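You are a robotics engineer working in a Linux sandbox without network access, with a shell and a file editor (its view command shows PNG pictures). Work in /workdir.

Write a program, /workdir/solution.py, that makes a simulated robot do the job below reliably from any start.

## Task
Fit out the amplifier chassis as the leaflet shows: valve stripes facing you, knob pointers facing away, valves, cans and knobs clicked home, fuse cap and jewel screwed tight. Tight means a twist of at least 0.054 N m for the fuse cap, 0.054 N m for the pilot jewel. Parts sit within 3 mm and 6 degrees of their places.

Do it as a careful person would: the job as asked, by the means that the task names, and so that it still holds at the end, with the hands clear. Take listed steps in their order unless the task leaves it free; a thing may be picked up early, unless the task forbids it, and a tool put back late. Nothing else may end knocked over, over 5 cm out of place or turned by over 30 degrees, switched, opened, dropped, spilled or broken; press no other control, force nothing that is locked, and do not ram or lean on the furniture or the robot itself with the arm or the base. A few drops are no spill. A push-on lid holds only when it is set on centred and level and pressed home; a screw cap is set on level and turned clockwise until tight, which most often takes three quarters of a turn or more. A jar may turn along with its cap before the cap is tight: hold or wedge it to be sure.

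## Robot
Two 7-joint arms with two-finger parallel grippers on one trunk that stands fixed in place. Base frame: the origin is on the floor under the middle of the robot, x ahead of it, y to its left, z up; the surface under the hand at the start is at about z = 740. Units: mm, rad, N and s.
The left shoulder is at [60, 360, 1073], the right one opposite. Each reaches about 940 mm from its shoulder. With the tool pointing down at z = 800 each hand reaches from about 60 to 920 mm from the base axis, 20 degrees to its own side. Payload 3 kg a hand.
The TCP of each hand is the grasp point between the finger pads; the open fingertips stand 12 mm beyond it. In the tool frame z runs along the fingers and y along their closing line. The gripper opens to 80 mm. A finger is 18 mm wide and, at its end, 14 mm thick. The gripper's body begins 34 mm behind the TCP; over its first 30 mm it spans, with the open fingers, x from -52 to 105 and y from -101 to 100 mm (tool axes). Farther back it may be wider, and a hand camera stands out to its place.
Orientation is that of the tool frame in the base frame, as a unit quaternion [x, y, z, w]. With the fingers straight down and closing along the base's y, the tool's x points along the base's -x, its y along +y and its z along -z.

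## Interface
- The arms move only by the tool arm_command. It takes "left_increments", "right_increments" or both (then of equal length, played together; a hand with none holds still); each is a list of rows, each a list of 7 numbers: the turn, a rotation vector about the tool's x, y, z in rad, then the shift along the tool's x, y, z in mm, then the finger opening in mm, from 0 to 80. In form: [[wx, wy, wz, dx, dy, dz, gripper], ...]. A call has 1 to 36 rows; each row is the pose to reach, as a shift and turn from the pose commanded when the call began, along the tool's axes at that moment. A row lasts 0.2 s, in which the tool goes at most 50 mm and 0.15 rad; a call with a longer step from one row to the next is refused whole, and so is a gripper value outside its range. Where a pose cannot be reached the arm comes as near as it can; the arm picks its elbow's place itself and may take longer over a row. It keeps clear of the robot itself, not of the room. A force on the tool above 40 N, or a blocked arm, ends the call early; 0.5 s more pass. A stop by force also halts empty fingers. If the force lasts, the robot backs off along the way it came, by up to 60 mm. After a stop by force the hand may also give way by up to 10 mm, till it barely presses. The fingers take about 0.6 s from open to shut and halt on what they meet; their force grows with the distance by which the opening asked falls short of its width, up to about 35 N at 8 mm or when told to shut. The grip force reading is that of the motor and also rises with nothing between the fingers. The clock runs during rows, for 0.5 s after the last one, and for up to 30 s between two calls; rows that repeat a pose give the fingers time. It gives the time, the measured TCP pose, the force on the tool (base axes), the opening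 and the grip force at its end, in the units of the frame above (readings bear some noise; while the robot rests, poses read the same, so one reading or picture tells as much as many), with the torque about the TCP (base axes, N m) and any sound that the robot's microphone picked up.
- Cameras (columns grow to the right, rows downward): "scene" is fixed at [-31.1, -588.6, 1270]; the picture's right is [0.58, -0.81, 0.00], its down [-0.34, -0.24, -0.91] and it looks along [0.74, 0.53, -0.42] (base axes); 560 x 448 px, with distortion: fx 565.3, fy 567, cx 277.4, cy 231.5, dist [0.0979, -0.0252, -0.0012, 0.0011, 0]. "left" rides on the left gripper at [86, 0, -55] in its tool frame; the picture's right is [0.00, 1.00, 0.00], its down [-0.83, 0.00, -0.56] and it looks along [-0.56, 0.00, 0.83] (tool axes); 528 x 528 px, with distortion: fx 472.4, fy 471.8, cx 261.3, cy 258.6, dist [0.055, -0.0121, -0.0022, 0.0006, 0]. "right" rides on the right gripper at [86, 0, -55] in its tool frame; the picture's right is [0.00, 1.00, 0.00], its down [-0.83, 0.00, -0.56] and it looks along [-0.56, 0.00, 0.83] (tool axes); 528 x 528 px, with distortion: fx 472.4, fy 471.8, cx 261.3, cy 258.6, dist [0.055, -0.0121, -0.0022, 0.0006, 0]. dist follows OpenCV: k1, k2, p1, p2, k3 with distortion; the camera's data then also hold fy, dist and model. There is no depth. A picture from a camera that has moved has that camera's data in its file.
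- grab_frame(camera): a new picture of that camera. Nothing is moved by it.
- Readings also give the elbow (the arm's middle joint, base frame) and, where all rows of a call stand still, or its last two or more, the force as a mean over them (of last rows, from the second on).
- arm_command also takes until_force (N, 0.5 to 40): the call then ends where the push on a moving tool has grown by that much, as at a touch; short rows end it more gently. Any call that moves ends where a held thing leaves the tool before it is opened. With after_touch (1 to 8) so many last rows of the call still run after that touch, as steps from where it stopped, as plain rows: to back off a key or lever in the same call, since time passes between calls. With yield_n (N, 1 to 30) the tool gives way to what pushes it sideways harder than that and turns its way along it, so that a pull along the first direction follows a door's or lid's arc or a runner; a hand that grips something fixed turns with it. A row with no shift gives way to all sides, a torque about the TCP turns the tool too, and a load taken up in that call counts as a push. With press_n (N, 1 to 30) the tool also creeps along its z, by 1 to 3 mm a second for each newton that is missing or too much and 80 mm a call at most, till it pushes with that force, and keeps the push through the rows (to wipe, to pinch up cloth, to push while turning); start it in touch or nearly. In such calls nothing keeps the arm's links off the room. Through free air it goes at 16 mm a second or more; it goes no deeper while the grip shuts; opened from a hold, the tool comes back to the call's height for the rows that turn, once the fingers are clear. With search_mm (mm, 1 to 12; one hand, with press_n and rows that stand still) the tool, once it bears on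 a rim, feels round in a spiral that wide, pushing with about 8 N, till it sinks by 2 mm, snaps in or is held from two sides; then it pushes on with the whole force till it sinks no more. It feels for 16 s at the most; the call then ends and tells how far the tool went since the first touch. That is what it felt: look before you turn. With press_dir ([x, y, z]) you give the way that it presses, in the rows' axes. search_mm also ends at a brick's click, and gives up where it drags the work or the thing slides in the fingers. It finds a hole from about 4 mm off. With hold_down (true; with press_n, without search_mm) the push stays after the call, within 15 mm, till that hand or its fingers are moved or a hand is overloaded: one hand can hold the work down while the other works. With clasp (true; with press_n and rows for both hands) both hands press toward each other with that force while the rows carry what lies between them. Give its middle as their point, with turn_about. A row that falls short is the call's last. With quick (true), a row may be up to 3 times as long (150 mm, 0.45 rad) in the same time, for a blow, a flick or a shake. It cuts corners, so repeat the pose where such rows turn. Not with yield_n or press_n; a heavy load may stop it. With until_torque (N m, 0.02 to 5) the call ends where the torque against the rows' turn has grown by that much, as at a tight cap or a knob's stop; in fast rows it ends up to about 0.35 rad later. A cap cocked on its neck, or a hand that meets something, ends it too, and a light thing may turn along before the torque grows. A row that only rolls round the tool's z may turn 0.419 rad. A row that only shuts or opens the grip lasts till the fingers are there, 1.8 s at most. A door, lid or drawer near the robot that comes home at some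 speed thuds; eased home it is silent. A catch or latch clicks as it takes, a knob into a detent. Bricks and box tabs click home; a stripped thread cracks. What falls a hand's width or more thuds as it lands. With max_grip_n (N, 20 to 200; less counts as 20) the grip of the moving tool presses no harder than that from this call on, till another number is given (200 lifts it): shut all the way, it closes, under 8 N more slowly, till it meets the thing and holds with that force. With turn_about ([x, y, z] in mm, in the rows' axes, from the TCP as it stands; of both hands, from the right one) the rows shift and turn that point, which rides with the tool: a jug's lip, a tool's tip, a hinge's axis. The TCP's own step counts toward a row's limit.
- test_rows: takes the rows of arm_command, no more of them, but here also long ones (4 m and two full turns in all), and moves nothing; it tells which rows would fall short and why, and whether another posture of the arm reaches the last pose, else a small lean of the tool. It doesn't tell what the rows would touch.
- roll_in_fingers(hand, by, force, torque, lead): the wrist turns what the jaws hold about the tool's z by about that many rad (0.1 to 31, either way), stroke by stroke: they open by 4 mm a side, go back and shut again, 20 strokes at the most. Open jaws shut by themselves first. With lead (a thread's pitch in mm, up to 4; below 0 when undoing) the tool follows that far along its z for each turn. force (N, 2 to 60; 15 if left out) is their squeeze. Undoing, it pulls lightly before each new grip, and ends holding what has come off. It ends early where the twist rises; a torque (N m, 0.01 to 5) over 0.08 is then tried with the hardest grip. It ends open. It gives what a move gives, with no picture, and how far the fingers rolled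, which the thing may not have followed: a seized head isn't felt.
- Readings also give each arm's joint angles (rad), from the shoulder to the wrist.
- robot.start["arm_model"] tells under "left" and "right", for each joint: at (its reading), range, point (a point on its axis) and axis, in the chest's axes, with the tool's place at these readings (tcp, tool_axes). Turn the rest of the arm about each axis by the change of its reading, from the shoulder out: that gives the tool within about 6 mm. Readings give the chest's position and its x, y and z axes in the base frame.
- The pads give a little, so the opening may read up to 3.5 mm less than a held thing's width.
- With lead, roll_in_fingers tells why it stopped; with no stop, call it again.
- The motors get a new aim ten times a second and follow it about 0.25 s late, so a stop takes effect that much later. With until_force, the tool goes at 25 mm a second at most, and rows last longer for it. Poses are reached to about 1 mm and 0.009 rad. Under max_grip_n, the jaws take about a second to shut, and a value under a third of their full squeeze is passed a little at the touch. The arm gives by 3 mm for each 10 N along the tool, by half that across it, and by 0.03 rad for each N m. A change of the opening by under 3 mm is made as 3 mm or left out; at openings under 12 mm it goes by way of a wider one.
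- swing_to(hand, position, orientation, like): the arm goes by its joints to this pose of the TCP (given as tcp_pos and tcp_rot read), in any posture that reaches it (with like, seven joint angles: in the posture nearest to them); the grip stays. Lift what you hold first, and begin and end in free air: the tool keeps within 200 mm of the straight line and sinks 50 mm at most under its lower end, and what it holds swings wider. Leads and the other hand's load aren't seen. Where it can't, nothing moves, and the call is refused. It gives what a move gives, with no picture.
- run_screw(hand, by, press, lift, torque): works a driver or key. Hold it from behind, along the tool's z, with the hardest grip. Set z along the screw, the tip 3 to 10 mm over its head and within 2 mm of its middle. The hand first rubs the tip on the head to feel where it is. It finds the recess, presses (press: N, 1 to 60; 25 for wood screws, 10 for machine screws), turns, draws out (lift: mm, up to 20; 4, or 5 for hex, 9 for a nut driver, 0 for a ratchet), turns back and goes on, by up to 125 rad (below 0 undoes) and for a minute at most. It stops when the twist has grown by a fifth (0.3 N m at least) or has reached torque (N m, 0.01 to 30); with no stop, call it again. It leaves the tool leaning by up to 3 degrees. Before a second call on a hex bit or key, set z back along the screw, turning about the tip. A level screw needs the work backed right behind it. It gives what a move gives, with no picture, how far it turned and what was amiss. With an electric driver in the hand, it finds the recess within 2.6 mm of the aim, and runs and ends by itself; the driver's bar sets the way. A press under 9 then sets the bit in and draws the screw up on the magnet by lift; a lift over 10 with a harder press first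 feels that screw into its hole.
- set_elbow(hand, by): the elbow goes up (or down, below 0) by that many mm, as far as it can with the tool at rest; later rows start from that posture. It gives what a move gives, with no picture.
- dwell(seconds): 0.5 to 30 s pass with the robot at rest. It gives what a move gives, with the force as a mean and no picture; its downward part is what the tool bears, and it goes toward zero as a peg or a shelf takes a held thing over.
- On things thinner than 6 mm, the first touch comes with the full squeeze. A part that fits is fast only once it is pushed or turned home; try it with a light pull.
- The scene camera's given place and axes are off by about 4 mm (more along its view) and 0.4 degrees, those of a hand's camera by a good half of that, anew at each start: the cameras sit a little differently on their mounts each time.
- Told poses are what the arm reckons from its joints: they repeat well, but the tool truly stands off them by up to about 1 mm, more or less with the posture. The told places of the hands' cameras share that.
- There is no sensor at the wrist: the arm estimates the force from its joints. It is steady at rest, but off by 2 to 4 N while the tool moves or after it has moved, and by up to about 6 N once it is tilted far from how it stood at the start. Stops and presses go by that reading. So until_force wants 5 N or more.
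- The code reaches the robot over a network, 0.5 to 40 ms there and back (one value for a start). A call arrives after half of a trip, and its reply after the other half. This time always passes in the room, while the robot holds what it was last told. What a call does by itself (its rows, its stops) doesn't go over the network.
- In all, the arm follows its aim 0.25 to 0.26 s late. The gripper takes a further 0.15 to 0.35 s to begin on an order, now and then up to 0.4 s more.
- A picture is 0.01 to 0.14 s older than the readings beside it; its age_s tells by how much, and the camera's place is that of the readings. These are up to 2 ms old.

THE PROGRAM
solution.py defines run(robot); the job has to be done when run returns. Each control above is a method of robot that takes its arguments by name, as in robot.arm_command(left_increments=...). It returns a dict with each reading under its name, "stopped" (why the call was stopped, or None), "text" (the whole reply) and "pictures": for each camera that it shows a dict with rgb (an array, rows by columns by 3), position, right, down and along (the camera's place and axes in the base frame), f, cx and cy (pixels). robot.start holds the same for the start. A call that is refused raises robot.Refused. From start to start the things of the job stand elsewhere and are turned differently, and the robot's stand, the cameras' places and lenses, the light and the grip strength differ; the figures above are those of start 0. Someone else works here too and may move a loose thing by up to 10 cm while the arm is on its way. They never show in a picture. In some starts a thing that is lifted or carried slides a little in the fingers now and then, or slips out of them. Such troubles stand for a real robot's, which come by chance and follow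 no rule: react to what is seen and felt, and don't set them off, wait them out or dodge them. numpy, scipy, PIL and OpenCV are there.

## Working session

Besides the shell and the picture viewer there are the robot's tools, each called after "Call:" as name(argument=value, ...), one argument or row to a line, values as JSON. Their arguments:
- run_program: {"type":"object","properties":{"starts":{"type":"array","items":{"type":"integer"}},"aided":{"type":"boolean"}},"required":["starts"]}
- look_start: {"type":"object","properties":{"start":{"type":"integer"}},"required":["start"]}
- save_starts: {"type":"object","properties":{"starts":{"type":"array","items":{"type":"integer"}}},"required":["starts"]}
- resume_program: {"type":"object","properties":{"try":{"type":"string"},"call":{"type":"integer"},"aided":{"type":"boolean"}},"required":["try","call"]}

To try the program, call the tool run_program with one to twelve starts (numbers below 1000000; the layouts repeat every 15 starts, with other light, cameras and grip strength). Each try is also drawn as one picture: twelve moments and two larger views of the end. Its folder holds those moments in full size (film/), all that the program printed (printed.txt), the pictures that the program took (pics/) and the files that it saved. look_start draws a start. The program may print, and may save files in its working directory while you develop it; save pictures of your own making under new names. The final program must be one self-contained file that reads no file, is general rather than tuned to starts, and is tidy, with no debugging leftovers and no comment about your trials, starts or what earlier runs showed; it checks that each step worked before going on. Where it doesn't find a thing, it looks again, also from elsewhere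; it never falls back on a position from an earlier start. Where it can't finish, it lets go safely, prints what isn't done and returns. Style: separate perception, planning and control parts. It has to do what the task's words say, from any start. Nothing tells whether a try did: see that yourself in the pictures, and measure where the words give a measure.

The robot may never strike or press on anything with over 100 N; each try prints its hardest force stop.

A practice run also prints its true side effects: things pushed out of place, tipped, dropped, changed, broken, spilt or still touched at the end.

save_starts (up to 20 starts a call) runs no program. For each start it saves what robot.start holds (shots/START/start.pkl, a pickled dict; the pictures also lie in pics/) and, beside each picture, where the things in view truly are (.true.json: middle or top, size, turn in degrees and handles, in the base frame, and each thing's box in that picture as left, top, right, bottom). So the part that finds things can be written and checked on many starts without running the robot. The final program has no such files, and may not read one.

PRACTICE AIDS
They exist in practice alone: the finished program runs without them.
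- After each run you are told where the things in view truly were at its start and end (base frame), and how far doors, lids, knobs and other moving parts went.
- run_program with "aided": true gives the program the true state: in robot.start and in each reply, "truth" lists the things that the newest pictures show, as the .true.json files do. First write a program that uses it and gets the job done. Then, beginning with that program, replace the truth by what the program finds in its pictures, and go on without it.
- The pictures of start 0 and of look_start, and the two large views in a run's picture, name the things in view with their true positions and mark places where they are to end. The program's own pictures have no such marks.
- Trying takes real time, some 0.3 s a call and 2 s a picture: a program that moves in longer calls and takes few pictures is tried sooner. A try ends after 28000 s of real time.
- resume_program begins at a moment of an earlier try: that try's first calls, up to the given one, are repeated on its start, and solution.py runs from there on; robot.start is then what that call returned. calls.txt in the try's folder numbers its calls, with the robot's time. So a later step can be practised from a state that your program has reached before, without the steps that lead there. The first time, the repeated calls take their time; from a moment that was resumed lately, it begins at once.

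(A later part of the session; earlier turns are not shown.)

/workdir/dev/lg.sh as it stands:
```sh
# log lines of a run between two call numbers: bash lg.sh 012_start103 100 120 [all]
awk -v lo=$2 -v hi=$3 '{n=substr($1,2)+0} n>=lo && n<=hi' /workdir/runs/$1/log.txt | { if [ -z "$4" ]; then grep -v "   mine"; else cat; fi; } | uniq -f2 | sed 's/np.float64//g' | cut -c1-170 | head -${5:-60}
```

```bash
cd /workdir/runs; n=$(grep -n "===== pilot" 019_start141/log.txt | cut -d: -f1); sed -n "$n,+70p" 019_start141/log.txt | sed 's/np.float64//g' | cut -c1-170; sed -n 3p 019_start141/log.txt; echo; grep -B6 -A4 "stopped in row.*force\|stopped.* N" 019_start139/log.txt | cut -c1-200 | head -40
```

```text
[677 1275] ===== pilot jewel at (-72, -150)
[681 1284]    mine pilot [  90.  -420.3  -55.1] ax [0.98, 0.21, -0.0] mk ?-150
[681 1284] PICK None
[681 1284] DRAG ('right', array([  89.5, -417.7,  -33.3]), array([ 134.4, -419.2,  -33.3]))
[696 1319] pilot jewel at (-72, -150): the pilot jewel is not where it was
[725 1373] elbow left rise 17 off [-0.73, -0.08, 0.69, -0.02, 0.2, 0.06, -0.19] moved [0.3, 0.11]
[727 1374] elbow left rise 9 off [-0.73, -0.08, 0.69, -0.01, 0.2, 0.06, -0.19] moved [0.22, 0.11]
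[737 1399] elbow left rise 11 off [-0.15, 0.0, 0.16, -0.0, -0.05, 0.03, 0.03] moved [0.58, 0.16]
[742 1405] pilot jewel at (-72, -150): the pilot jewel is not where it was
[744 1413] elbow left rise 16 off [0.14, -0.01, -0.11, 0.0, -0.06, -0.0, 0.06] moved [0.45, 0.38]
[746 1418] elbow right rise 14 off [-0.2, -0.0, 0.19, 0.0, 0.03, -0.01, -0.03] moved [0.77, 0.11]
[755 1429] elbow right rise 24 off [0.08, 0.0, -0.06, 0.0, -0.04, -0.0, 0.04] moved [0.64, 0.0]
[757 1434] elbow left rise 38 off [-0.11, -0.0, 0.1, 0.0, 0.04, -0.01, -0.03] moved [0.1, 0.14]
[760 1437] elbow left rise 17 off [0.08, -0.0, -0.09, -0.0, -0.07, 0.0, 0.06] moved [0.44, 0.26]
[770 1460] elbow right rise 11 off [-0.08, 0.0, 0.11, -0.0, -0.08, 0.01, 0.05] moved [0.22, 0.2]
[771 1460]    mine pilot [ 110.6 -422.5  -52.2] ax [-0.5, 0.4, -0.77] mk ?-42
[771 1460] PICK None
[771 1460] DRAG ('right', array([ 109. , -429.6,  -26.5]), array([ 142.9, -423.4,  -26.5]))
[786 1492] pilot jewel at (-72, -150): the pilot jewel is not where it was
[826 1567] elbow right rise 13 off [-0.04, 0.0, 0.05, 0.0, 0.02, -0.01, -0.02] moved [0.45, 0.28]
[833 1573] elbow right rise 15 off [0.14, -0.0, -0.11, -0.0, -0.08, 0.0, 0.07] moved [0.62, 0.38]
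[835 1579] elbow left rise 27 off [-0.05, -0.0, 0.05, 0.0, 0.02, -0.0, -0.01] moved [0.24, 0.0]
[838 1583] elbow left rise 21 off [0.31, -0.04, -0.32, -0.01, -0.25, 0.03, 0.21] moved [0.1, 0.11]
[840 1584] elbow left rise 9 off [0.31, -0.04, -0.32, -0.01, -0.25, 0.03, 0.22] moved [0.14, 0.0]
[846 1604] elbow left rise 19 off [0.13, -0.0, -0.1, -0.0, -0.06, 0.0, 0.06] moved [1.16, 0.11]
[884 1670] elbow right rise 26 off [-0.17, -0.0, 0.16, 0.0, 0.03, -0.01, -0.03] moved [0.73, 0.19]
[893 1679] elbow right rise 26 off [0.39, -0.04, -0.3, -0.0, -0.2, 0.02, 0.2] moved [0.32, 0.28]
[895 1684] elbow left rise 59 off [-0.57, -0.07, 0.55, 0.01, 0.21, -0.04, -0.19] moved [0.9, 0.23]
[897 1685] elbow left rise 9 off [-0.57, -0.07, 0.55, 0.01, 0.21, -0.04, -0.19] moved [0.22, 0.23]
[942 1784] elbow right rise 8 off [-0.28, -0.01, 0.27, 0.0, 0.05, -0.01, -0.05] moved [0.14, 0.11]
[951 1794] elbow right rise 18 off [0.43, -0.05, -0.33, -0.01, -0.22, 0.03, 0.22] moved [0.22, 0.0]
[953 1799] elbow left rise 27 off [-0.27, -0.02, 0.26, 0.0, 0.09, -0.03, -0.09] moved [1.7, 0.36]
[956 1802] elbow left rise 10 off [0.03, 0.0, -0.03, 0.0, -0.03, -0.0, 0.02] moved [0.81, 0.63]
[969 1831] pilot jewel at (-72, -150): the pilot jewel is not where it was
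[971 1838] elbow left rise 11 off [0.11, -0.0, -0.09, 0.0, -0.05, -0.0, 0.04] moved [0.54, 0.11]
[972 1839] elbow right rise 9 off [0.43, -0.04, -0.33, -0.01, -0.22, 0.03, 0.22] moved [0.62, 0.0]
[1001 1894] elbow left rise 9 off [-0.21, -0.0, 0.2, -0.0, 0.05, 0.01, -0.05] moved [0.64, 0.0]
[1010 1911] elbow left rise 8 off [0.45, -0.05, -0.35, -0.0, -0.21, 0.02, 0.2] moved [0.14, 0.0]
[1014 1918] elbow right rise 13 off [-0.09, 0.0, 0.1, 0.0, 0.05, -0.02, -0.04] moved [1.3, 0.39]
[1021 1926] elbow right rise 11 off [0.06, -0.0, -0.05, -0.0, -0.03, 0.0, 0.04] moved [0.5, 0.47]
[1022 1926] elbow left rise 8 off [0.45, -0.04, -0.35, -0.0, -0.21, 0.02, 0.2] moved [0.62, 0.11]
[1024 1930] elbow left rise 11 off [-0.58, -0.07, 0.56, 0.01, 0.21, -0.05, -0.2] moved [0.62, 0.38]
[1026 1931] elbow left rise 9 off [-0.58, -0.07, 0.56, 0.01, 0.21, -0.04, -0.19] moved [0.3, 0.0]
[1040 1963] pilot jewel at (-72, -150): the pilot jewel is not where it was
[1042 1968] elbow left rise 8 off [0.46, -0.04, -0.36, -0.01, -0.22, 0.02, 0.21] moved [0.55, 0.28]
[1052 1983] elbow left rise 8 off [0.02, 0.0, -0.02, 0.0, -0.01, 0.0, 0.01] moved [0.64, 0.11]
[1072 2018] elbow left rise 13 off [-0.11, -0.0, 0.1, 0.0, 0.03, 0.0, -0.03] moved [1.36, 0.38]
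[1081 2039] elbow left rise 12 off [0.04, 0.0, -0.03, -0.0, -0.02, 0.0, 0.02] moved [1.0, 0.26]
[1083 2044] elbow right rise 34 off [-0.95, -0.13, 0.91, 0.01, 0.22, -0.04, -0.2] moved [0.73, 0.14]
[1085 2044] elbow right rise 9 off [-0.94, -0.13, 0.91, 0.01, 0.22, -0.03, -0.2] moved [0.14, 0.0]
[1087 2048] elbow right rise 15 off [-0.1, -0.0, 0.1, 0.0, 0.05, -0.02, -0.05] moved [1.71, 0.26]
[1094 2054] elbow right rise 11 off [0.13, 0.0, -0.1, -0.0, -0.06, 0.0, 0.06] moved [1.52, 0.16]
[1096 2060] elbow left rise 49 off [-0.56, -0.07, 0.55, 0.01, 0.21, -0.04, -0.19] moved [0.32, 0.11]
[1098 2061] elbow left rise 8 off [-0.56, -0.07, 0.55, 0.01, 0.21, -0.04, -0.19] moved [0.33, 0.11]
[1113 2095] pilot jewel at (-72, -150): the pilot jewel is not where it was
[1157 2175] pilot jewel at (-72, -150): the pilot jewel is not where it was
[1160 2186] elbow right rise 24 off [-0.34, -0.01, 0.33, 0.0, 0.06, -0.02, -0.05] moved [0.63, 0.39]
[1169 2196] elbow right rise 15 off [0.07, -0.0, -0.05, 0.0, -0.03, -0.0, 0.03] moved [0.51, 0.0]
[1171 2201] elbow left rise 36 off [-0.1, -0.0, 0.1, 0.0, 0.03, -0.01, -0.03] moved [0.28, 0.0]
[1174 2205] elbow left rise 19 off [0.04, -0.0, -0.04, 0.0, -0.04, -0.0, 0.04] moved [0.37, 0.47]
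[1184 2234]    mine pilot [-43.3 138.6   8.7] ax [0.99, 0.06, -0.09] mk ?-167
[1184 2234] PICK ('right', 's4 p-120 r1', (33.7), 'cost 9.0 effort 4.0')
[1188 2250] elbow right rise 15 off [-0.07, 0.0, 0.08, -0.0, -0.06, 0.02, 0.04] moved [0.41, 0.26]
[1189 2250] track agree 0.11 colour -0.10 moved [ 3.5 -2.4 -0.6]
[1189 2250] pilot jewel at (-72, -150): the pilot jewel has been moved
[1197 2260] pilot jewel at (-72, -150): the pilot jewel is not where it was
[1207 2273] elbow right rise 26 off [0.4, -0.04, -0.3, -0.01, -0.2, 0.02, 0.2] moved [0.71, 0.28]
[1238 2330] elbow right rise 10 off [-0.11, -0.0, 0.12, 0.0, 0.06, -0.03, -0.06] moved [1.14, 0.25]
[1245 2336] elbow right rise 12 off [0.07, -0.0, -0.05, 0.0, -0.04, -0.0, 0.04] moved [0.24, 0.58]
[1247 2342] elbow left rise 40 off [-0.08, -0.0, 0.07, 0.0, 0.02, -0.01, -0.02] moved [0.62, 0.15]
[1250 2345] elbow left rise 20 off [0.32, -0.03, -0.33, -0.01, -0.26, 0.03, 0.22] moved [0.59, 0.36]
[50 81] right chassis [549.9  25.6 805.9] mount [ 85.1   0.5 -50.8]

[308 564] elbow left rise 44 off [-0.08, 0.0, 0.08, -0.0, -0.02, 0.02, 0.01] moved [0.88, 0.2]
[311 568]    mine rectifier [-177.5  209.9  -39.2] ax [-0.94, -0.15, -0.31] mk -99
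[311 568] PICK ('left', 's14 p-135 r-115', np.float64(41.8), 'cost 8.5 effort 1.1')
[314 576] track agree 0.46 colour 0.49 moved [-0.4 -0.5  0.4]
[318 580] descent short 0.7
[319 582] take left rectifier valve opening 31.6
[320 586]    >> arm_command ['stopped in row 12 (left hand): the force on the tool passed its limit at 48 N (the readings are from after the stop); the commanded pose is now the measured one']
[321 586] grip left 1 agree 0.42 moved [0.3 2.  2.1] 5.6 deg s13 p-130 r-116
[321 586]    mine rectifier [-139.7  207.3  -12.7] ax [-0.97, -0.19, -0.15] mk -89
[321 586] visits ['s71 p0 r0', 's71 p0 r-12', 's71 p0 r12']
[326 598] grip left 2 agree 0.45 moved [-0.6  2.  -1. ] 6.4 deg s14 p-134 r-116
--
[718 1282] stroke from 300 tight False freest 10 [-0.9 -0.5  0.2] ['heard: snap']
[722 1290] stroke from 360 tight False freest 10 [-1.4  0.2 -0.1] ['heard: snap']
[726 1297] stroke from 420 tight False freest 10 [-1.   1.3  0.3] ['heard: snap']
[730 1305] stroke from 480 tight False freest 10 [-1.8  0.2  1.8] ['heard: snap']
[734 1312] stroke from 540 tight False freest 10 [-2.3  0.8 -0.8] ['heard: snap']
[738 1320] stroke from 600 tight False freest 10 [-0.7 -1.3  1. ] ['heard: snap']
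[739 1321]    >> arm_command ['stopped in row 6 (right hand): the force on the tool passed its limit at 40 N (the readings are from after the stop); the commanded pose is now the measured one']
[742 1324] SEATED fuse cap at (-10, -150) agree 0.57 off [ 0.  -0.2 -0.1] tilt 0.2 yaw -0.0
[742 1324]    mine fuse [  -9.9 -150.2   22.9] ax [0.0, 0.0, 1.0] mk ?-0
[742 1324] The fuse cap at (-10, -150) could not be felt to be tight.
[742 1324] ===== pointer knob at (-72, 155)
```

```bash
cd /workdir/dev; ls; wc src/*.py; ls /workdir/runs | tail -5; ls /workdir/runs/019* | head -40
```

```text
base0.py
build.py
calls.py
debug.py
ds.py
e1.py
e2.py
ed.py
exp1.py
exp2.py
exp3.py
exp4.py
exp5.py
exp6.py
hb.py
hook_noway.py
layouts.py
lg.sh
lib.py
mkset.py
mlog.sh
mock.py
mock_drop.sh
mock_head.sh
mont.py
names.py
rec.py
rundet.sh
runmock.sh
rv.py
sl.sh
src
state.py
t_119.py
t_119b.py
t_aim.py
t_bore.py
t_cal.py
t_cal2.py
t_cal3.py
t_cal4.py
t_cal5.py
t_cap.py
t_capseat.py
t_clut.py
t_clut2.py
t_col.py
t_dbg.py
t_det.py
t_ev.py
t_fd.py
t_fing.py
t_fs.py
t_fuse0.py
t_fuse1.py
t_fuse2.py
t_geo.py
t_hand.py
t_hand2.py
t_hand3.py
t_hard.py
t_hb.py
t_hb2.py
t_hb3.py
t_hb4.py
t_head.py
t_ik.py
t_inhand.py
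t_inhand_cmp.py
t_inhand_variants.py
t_jw.py
t_k.py
t_k2.py
t_k3.py
t_kg.py
t_kn.py
t_kn2.py
t_label.py
t_land.py
t_lead.py
t_lift.py
t_meet.py
t_meet2.py
t_meet3.py
t_mem.py
t_mk.py
t_model.py
t_model2.py
t_mos.py
t_near.py
t_noway.py
t_plan.py
t_press.py
t_ref.py
t_roll.py
t_roll2.py
t_roll3.py
t_room.py
t_screw.py
t_sd.py
t_seat.py
t_sect.py
t_show.py
t_slip.py
t_strip.py
t_strip2.py
t_strip3.py
t_stuck.py
t_tmp.py
t_touch.py
t_tp.py
t_trace.py
t_trafo.py
t_two.py
t_under.py
t_unwrap.py
t_why.py
vis.py
wire.py
    18    118    709 src/00_head.py
   203    972   8314 src/10_geometry.py
   165   1246   9029 src/20_model.py
   169   1005   8193 src/30_view.py
   227   1684  12766 src/32_fit.py
   304   2079  16228 src/34_find.py
   148   1002   8266 src/36_marks.py
   108    610   5089 src/38_scene.py
   246   1734  13918 src/40_planning.py
   226   1576  12220 src/42_grasps.py
   133   1041   7851 src/44_moves.py
   139    660   6577 src/50_control.py
   161    882   7940 src/55_bench.py
   265   1471  13918 src/60_skills.py
   115    488   4869 src/70_task.py
  2627  16568 135887 total
019_start137
019_start138
019_start139
019_start140
019_start141
/workdir/runs/019_start132:
calls.txt
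film
film.png
log.txt
pics
printed.txt
rec.pkl
solution.py

/workdir/runs/019_start133:
calls.txt
film
film.png
log.txt
pics
printed.txt
rec.pkl
solution.py

/workdir/runs/019_start134:
calls.txt
film
film.png
log.txt
pics
printed.txt
rec.pkl
solution.py

/workdir/runs/019_start135:
calls.txt
film
film.png
log.txt
pics
printed.txt
rec.pkl
solution.py
```

```bash
cd /workdir/dev; cat src/60_skills.py src/70_task.py
```

```text
# =============================================================================
# Control: handling parts
# =============================================================================

class Hands:
    """The moves by which a part is picked up, shifted, passed on and put down."""

    FAINT = 0.13            # edges that agree less than this with a picture are not those of the part
    SURE = 0.40             # how well they should agree with two pictures before a second hand takes hold

    def __init__(self, bench):
        self.bench, self.scene = bench, bench.scene

    def take(self, arm, part):
        """Shuts the jaws on a part."""
        arm.set_jaws(0, max_grip_n=200)
        print('take', arm.side, part.kind.name, 'opening', arm.opening)  #D
        if not arm.grips(part.kind):
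            arm.failed.append(arm.pose)
            arm.set_jaws(max(arm.opening, part.kind.width) + 8)
            arm.move(arm.pose @ shift(z=-STANDOFF), 12)
            raise Trouble(f"the jaws did not shut on the {part.kind.name}")
        arm.part, part.grip = part, squared(inverse(arm.pose) @ part.pose)
        if part.kind is FUSE and axis(part.grip)[2] > 0:    # it is the same either way up
            part.grip = upended(FUSE, part.grip)

    def let_go(self, arm, play=PLAY):
        part, arm.part = arm.part, None
        part.pose, part.grip = arm.pose @ part.grip, None
        arm.set_jaws(part.kind.width + play)
        return part

    def check_grip(self, arm, *onlookers):
        """Measures how the part lies in the fingers, with the hand's own camera and those of other hands.

        Tells how well that agrees with the pictures, and whether they show the part's mark."""
        part, views = arm.part, [self.bench.view(each) for each in (arm, *onlookers)]
        grip, agreement = fit_in_hand(part.kind, arm.pose, part.grip, views)
        print('grip', arm.side, len(views), 'agree %.2f' % agreement, 'moved', apply(grip, part.kind.middle) - apply(part.grip, part.kind.middle), '%.1f deg' % angle_between(axis(grip), axis(part.grip)), GRIP(grip))  #D
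        if agreement > self.FAINT:
            part.grip = grip
        part.pose = arm.pose @ part.grip
        mark_shown = part.read_mark(views)
        TRUTH(self.bench, part)  #D
        return agreement, mark_shown

    def pick_up(self, pick):
        arm, part = pick.arm, pick.part
        self.bench.park(self.bench.other(arm))
        arm.set_jaws(pick.opening)
        self.bench.travel(arm, part.pose @ pick.grasp @ shift(z=-STANDOFF))
        view = self.bench.view(arm)
        neighbours = [solid for other in self.scene.loose if other is not part for solid in other.solids()]
        pose, agreement = track(part.kind, part.pose, view, neighbours)
        colour = colour_score(part.kind, pose[None], [Colours(view)])[0][0]
        print('track agree %.2f colour %.2f' % (agreement, colour), 'moved', apply(pose, part.kind.middle) - part.middle)  #D
        if agreement + 0.5 * colour < 0.25:
            raise Trouble(f"the {part.kind.name} has been moved")
        part.pose = pose
        goal = pose @ pick.grasp
        arm.reach(goal @ shift(z=-STANDOFF + 12), within=0.5)
        short = arm.feel(goal, 9)
        print('descent short %.1f' % short)  #D
        if short > 3.5:
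            arm.failed.append(goal)
            arm.move(goal @ shift(z=-STANDOFF), 12)
            raise Trouble(f"the fingers met something on their way to the {part.kind.name}")
        self.take(arm, part)
        self.scene.loose.remove(part)
        arm.follow(plan_lift(arm, self.scene.obstacles()), np.array([5, 10, 15]))
        self.check_grip(arm)

    def drag(self, arm, start, end):
        """Presses the shut fingertips on a part and draws it over the ground."""
        self.bench.park(self.bench.other(arm))
        arm.set_jaws(0)
        self.bench.travel(arm, shift(z=22) @ start)
        arm.feel(shift(z=-8) @ start, 5, 4)
        down = (-arm.pose[2, :3]).tolist()
        arm.stay(3, press_n=5, press_dir=down)
        arm.move(shift(*origin(end) - origin(start)) @ arm.pose, 2, press_n=5, press_dir=down)
        arm.follow(shift(z=np.array([0, 4, 45])) @ arm.pose, np.array([1, 15]))

    def set_down(self, arm, effort=None):
        """Leaves the held part in the open, where it can be picked up in a better grasp."""
        self.bench.park(self.bench.other(arm))
        pose = plan_set_down(arm, self.bench.arms, self.scene.obstacles(), effort)
        if pose is None:
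            raise Trouble(f"there is no room to set the {arm.part.kind.name} down")
        self.bench.travel(arm, shift(z=35) @ pose @ inverse(arm.part.grip))
        self.check_grip(arm)
        goal = pose @ turn(Z, heading(inverse(pose) @ arm.part.pose)) @ inverse(arm.part.grip)
        arm.reach(shift(z=20) @ goal, within=0.5)
        arm.feel(shift(z=-3) @ goal, 6, 3)
        self.scene.loose.append(self.let_go(arm))
        arm.move(arm.pose @ shift(z=-STANDOFF), 12)

    def meet(self, holder, guest, visits):
        """Brings the guest before the held part, for the first of the visits that can be made; returns that one."""
        opening = holder.part.kind.width + PLAY
        guest.set_jaws(opening)
        for visit in visits[:10]:
            meetings = plan_meetings(holder, guest, visit, STANDOFF, opening, self.scene.obstacles())
            for hold, wait in itertools.islice(meetings, 3):
                try:
                    if max(gap(holder.pose, hold)) > 1:
                        if clearance(hold[None], moving_points(holder), arm_solids(guest), 60)[0] < 50 or gap(holder.pose, guest.pose)[0] < 200:
                            self.bench.park(guest)
                        self.bench.travel(holder, hold)
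                    self.bench.travel(guest, wait)
                    return visit
                except Lost:
                    raise
                except Trouble as trouble:
                    print('meet:', trouble)  #D
                    continue
        raise Trouble(f"the hands cannot meet at the {holder.part.kind.name}")

    def hand_over(self, holder, visits):
        """Passes the part to the other hand, unless what that hand sees of it calls for another plan."""
        guest, part = self.bench.other(holder), holder.part
        print('visits', [GRIP(inverse(v)) for v in visits[:3]])  #D
        visit = self.meet(holder, guest, visits)
        planned = part.grip
        if self.check_grip(holder, guest)[0] < self.SURE - 0.03 * len(holder.failed):
            holder.failed.append(holder.pose)
            raise Trouble(f"the {part.kind.name} cannot be made out in the {holder.side} hand")
        distance, angle = gap(planned @ shift(*part.kind.middle), part.grip @ shift(*part.kind.middle))
        if distance > 6 or angle > 9 or share_part(part.kind, inverse(part.grip), visit[None])[0] < 2:
            return
        goal = part.pose @ visit
        guest.reach(goal @ shift(z=-STANDOFF + 10), within=0.5)
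        if guest.feel(goal, 10) > 4:
            guest.failed.append(goal)
            guest.move(goal @ shift(z=-STANDOFF), 12)
            raise Trouble(f"the {guest.side} hand met something on its way to the {part.kind.name}")
        self.take(guest, part)
        holder.part = None
        holder.set_jaws(part.kind.width + PLAY)
        holder.move(holder.pose @ shift(z=-STANDOFF), 12)
        guest.stay()
        self.bench.park(holder)
        self.check_grip(guest)


class Fitter:
    """The moves by which a held part is made fast in its seat."""

    NUDGES = [(0, 0), (1, 0), (-1, 0), (0, 1), (0, -1), (2, 0), (-2, 0)]    # in units of the seat's play, x towards the camera
    PUSH = 26               # N
    SCREW_GRIP = 26         # N; at this the fingers slip long before a thread strips
    TIGHT = 0.08            # N m

    def __init__(self, hands):
        self.hands, self.bench, self.scene, self.redone = hands, hands.bench, hands.scene, []

    @staticmethod
    def height(arm, seat):
        """How far the held part stands above its seat."""
        return origin(arm.pose @ arm.part.grip)[2] - origin(seat.pose)[2]

    def lift_out(self, arm, seat):
        arm.move(shift(z=seat.entry + 12 - self.height(arm, seat)) @ arm.pose, 5)

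    def aim(self, arm, seat):
        """Measures the grip anew above a seat, and returns the tool pose that puts the part on it."""
        part, mark_shown = arm.part, self.hands.check_grip(arm)[1]
        goal = seat.pose @ turn(Z, 0 if seat.kind in MARKED else heading(part.pose)) @ inverse(part.grip)
        room = hand_room(goal[None], seat.kind.width + 6, self.scene.around(seat), floor=-1)[0]
        if room < -1 or not is_final(seat.kind, inverse(part.grip)) or (seat.kind in MARKED and not mark_shown):
            raise Trouble(f"the {seat.kind.name} has slid in the fingers")
        return goal

    def enter(self, arm, seat):
        """Lowers the part until it rests in its seat, trying a little to each side if it does not go in."""
        for attempt, nudge_by in enumerate(self.NUDGES):
            goal = self.aim(arm, seat)
            goal = shift(*apply(turn(Z, heading(goal)), seat.play * np.array([*nudge_by, 0]))) @ goal
            arm.reach(shift(z=seat.entry + 4) @ goal, 6)
            arm.feel(shift(z=-1.5) @ goal, 7, 3)
            print('touch at %.1f' % self.height(arm, seat), 'nudge', nudge_by, arm.force)  #D
            if seat.kind is FUSE and attempt > 2 and self.height(arm, seat) > seat.catch:
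                arm.press(8, search_mm=2)
            if self.height(arm, seat) < seat.catch:
                return
            self.lift_out(arm, seat)
        raise Trouble(f"the {seat} does not go in")

    def push_home(self, arm, seat):
        """Presses the part until it clicks.  If it sticks, it is rocked about its axis, and gripped anew if it can stand."""
        arm.sounds.clear()
        about = shift(*origin(seat.pose))
        for rock in (0, 2.5, 5):
            if rock:
                arm.press(14, about @ turn(Z, rock * np.sin(np.linspace(0, 2 * np.pi, 17))) @ inverse(about) @ arm.pose)
            if rock and self.height(arm, seat) < seat.entry - 7.5:
                arm.set_jaws(seat.kind.width + 4)
                arm.set_jaws(0)
            arm.press(30 if rock else self.PUSH)
            print('pressed', rock, 'to %.1f' % self.height(arm, seat), arm.sounds, arm.force)  #D
            if any("snap" in sound or "click" in sound for sound in arm.sounds):
                return
        self.lift_out(arm, seat)
        raise Trouble(f"the {seat} did not click")

    def screw_home(self, arm, seat, stroke):
        """Turns the part clockwise, stroke by stroke, and tells whether it came to hold against the twist asked for."""
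        about = frame_along(Z, X, origin(arm.pose @ arm.part.grip))
        start, angles = inverse(about) @ arm.pose, np.linspace(0, -stroke, stroke // 6 + 1)
        freest = 2 + twisting_room(about @ turn(Z, angles[2:]) @ start, seat.kind, self.scene.around(seat)).argmax()
        for turned in range(0, 2 * THREAD_TURN, stroke):
            path = about @ turn(Z, angles) @ shift(z=-np.minimum(turned - angles, THREAD_TURN) / 360 * THREAD_PITCH) @ start
            tight = turned >= THREAD_TURN and arm.move(path[freest], turn_speed=7.5) and arm.resists_twist(self.TIGHT)
            if tight:
                path = path[freest - 2:freest + 1]
            if turned:
                if not arm.move(path[0], turn_speed=7.5):
                    return tight
                arm.set_jaws(0)
            arm.follow(path, turn_speed=7.5, max_grip_n=self.SCREW_GRIP)
            arm.set_jaws(seat.kind.width + 8)
            print('stroke from', turned, 'tight', tight, 'freest', freest, arm.force, arm.sounds)  #D
            if tight:
                return True
        return False

    def look_at_seat(self, arm, seat):
        """The part as the hand's camera shows it in its seat, and whether it is home and turned as it should be."""
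        view = self.bench.view(arm)
        if seat.kind is FUSE and holder_is_empty(view):
            raise Lost("the fuse is not in its holder")
        pose, agreement = track(seat.kind, seat.pose, view, self.scene.installed())
        part = Part(seat.kind, pose)
        part.read_mark([view])
        off = inverse(seat.pose) @ part.pose
        print('SEATED', seat, 'agree %.2f' % agreement, 'off', origin(off), 'tilt %.1f yaw %.1f' % (angle_between(axis(off), Z), heading(off)))  #D
        TRUTH(self.bench, part)  #D
        return part, agreement > 0.2 and origin(off)[2] < 2.2 and (not part.marked or abs(heading(off)) < 4.5)

    def install(self, arm, seat, tool, stroke):
        """Puts the held part on its seat, makes it fast, and checks it; one that sits badly is taken off again."""
        self.bench.park(self.bench.other(arm))
        self.bench.travel(arm, shift(z=seat.entry + 12) @ tool)
        self.enter(arm, seat)
        if seat.fastening == CLICKED:
            self.push_home(arm, seat)
        tight = seat.fastening == SCREWED and self.screw_home(arm, seat, stroke)
        part, seated = self.hands.let_go(arm, 8), arm.pose
        arm.follow(shift(z=np.array([0, 20, 50])) @ seated, np.array([6, 15]))
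        seen, right = self.look_at_seat(arm, seat)
        if not (right or tight) and self.redone.count(seat) < 2:
            self.redone.append(seat)
            if seen.marked:
                part.roll(heading(inverse(part.pose) @ seen.pose))
            arm.feel(seated, 9)
            self.hands.take(arm, part)
            self.lift_out(arm, seat)
            raise Trouble(f"the {seat} did not sit right")
        if not right:
            print(f"The {seat} could not be seen to sit right.")
        if seat.fastening == SCREWED and not tight:
            print(f"The {seat} could not be felt to be tight.")
        self.scene.fitted[seat] = Part(seat.kind, seat.pose)


# =============================================================================
# The job
# =============================================================================

class Job:
    """Fits one part after the other, and gets over what goes wrong on the way."""

    MOST_STEPS = 36

    def __init__(self, bench):
        self.bench, self.scene, self.hands = bench, bench.scene, Hands(bench)
        self.fitter = Fitter(self.hands)
        self.surveys, self.unfound = 0, self.scene.missing()
        self.setbacks = 0       # steps that have failed in the present grip

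    @property
    def holder(self):
        return next((arm for arm in self.bench.arms if arm.part), None)

    def plan_pick(self, part, routes):
        return plan_pick(self.bench.arms, part, self.scene.obstacles(part), routes.effort)

    def fetch(self, routes):
        """Picks up the handiest part for a seat, or drags one to where that can be done."""
        parts = [part for part in self.scene.loose if part.kind is routes.kind]
        if not parts or self.scene.missing() > self.unfound:
            self.surveys += 1
            self.bench.survey(15 * (self.surveys % 3))
            self.unfound = self.scene.missing()
            return
        picks = [pick for pick in (self.plan_pick(part, routes) for part in parts) if pick]
        pick = min(picks, key=lambda pick: pick.cost, default=None)
        part = pick.part if pick else parts[0]
        arm = pick.arm if pick else min(self.bench.arms, key=lambda arm: length(arm.chain.points[0] - part.middle))
        part = self.bench.inspect(arm, part)
        TRUTH(self.bench, part)  #D
        pick = self.plan_pick(part, routes)
        print('PICK', pick and (pick.arm.side, GRIP(inverse(pick.grasp)), pick.opening, 'cost %.1f effort %.1f' % (pick.cost, pick.effort)))  #D
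        if pick is None or pick.cost - 1.2 * pick.effort > 9:
            drag = plan_drag(self.bench.arms, part, self.scene.obstacles(part))
            print('DRAG', drag and (drag[0].side, origin(drag[1]), origin(drag[2])))  #D
            if drag:
                self.hands.drag(*drag)
                part.pose = shift(*0.7 * (origin(drag[2]) - origin(drag[1]))) @ part.pose
                return
        if pick is None:
            raise Trouble(f"the {part.kind.name} cannot be got at")
        self.hands.pick_up(pick)

    def step(self, seat, routes):
        """Does what brings a part nearer to its seat; a grip that keeps failing is given up."""
        arm = self.holder
        if arm is None:
            return self.fetch(routes)
        if self.setbacks < 2 and (arm.part.marked or seat.kind not in MARKED):
            seating = plan_seating(arm, seat, arm.part.grip, self.scene.around(seat))
            if seating:
                return self.fitter.install(arm, seat, *seating)
        if self.setbacks < 4 and routes.by_hand:
            visits = routes.visits(self.bench.other(arm), inverse(arm.part.grip))[0]
            if len(visits):
                return self.hands.hand_over(arm, visits)
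        self.hands.set_down(arm, routes.effort)

    def fit(self, seat):
        """Tells whether the seat got its part."""
        print('=====', seat)  #D
        for arm in self.bench.arms:
            arm.failed.clear()
        routes = Routes(self.bench.arms, seat, self.scene.around(seat))
        for _ in range(self.MOST_STEPS):
            holder = self.holder
            try:
                self.step(seat, routes)
            except (Trouble, ValueError) as trouble:    # the latter when a picture gives nothing to reckon with
                print(f"{seat}: {trouble}")
                if not isinstance(trouble, Trouble): import traceback; print(traceback.format_exc())  #D
                self.setbacks += 1
            if self.holder is None or self.holder is not holder:
                self.setbacks = 0
            if seat in self.scene.fitted:
                return True
            if OVERTIME(): return False  #D
        return False

    def finish(self):
        """Puts down what is still held, and takes both hands away."""
        for arm in self.bench.arms:
            try:
                if arm.part:
                    self.hands.set_down(arm)
                self.bench.park(arm)
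            except Trouble as trouble:
                print(trouble)


def run(robot):
    bench = Bench(robot)
    try:
        bench.explore()
    except Trouble as trouble:
        print(f"Nothing was fitted: {trouble}.")
        return
    job = Job(bench)
    SHOW(bench)  #D
    for seat in SEATS:
        if SKIP(seat): continue  #D
        if not job.fit(seat):
            GIVE_UP(job, seat)  #D
            break
    job.finish()
    missing = [str(seat) for seat in SEATS if seat not in bench.scene.fitted]
    print("Not done: " + ", ".join(missing) if missing else "All parts are fitted.")
```

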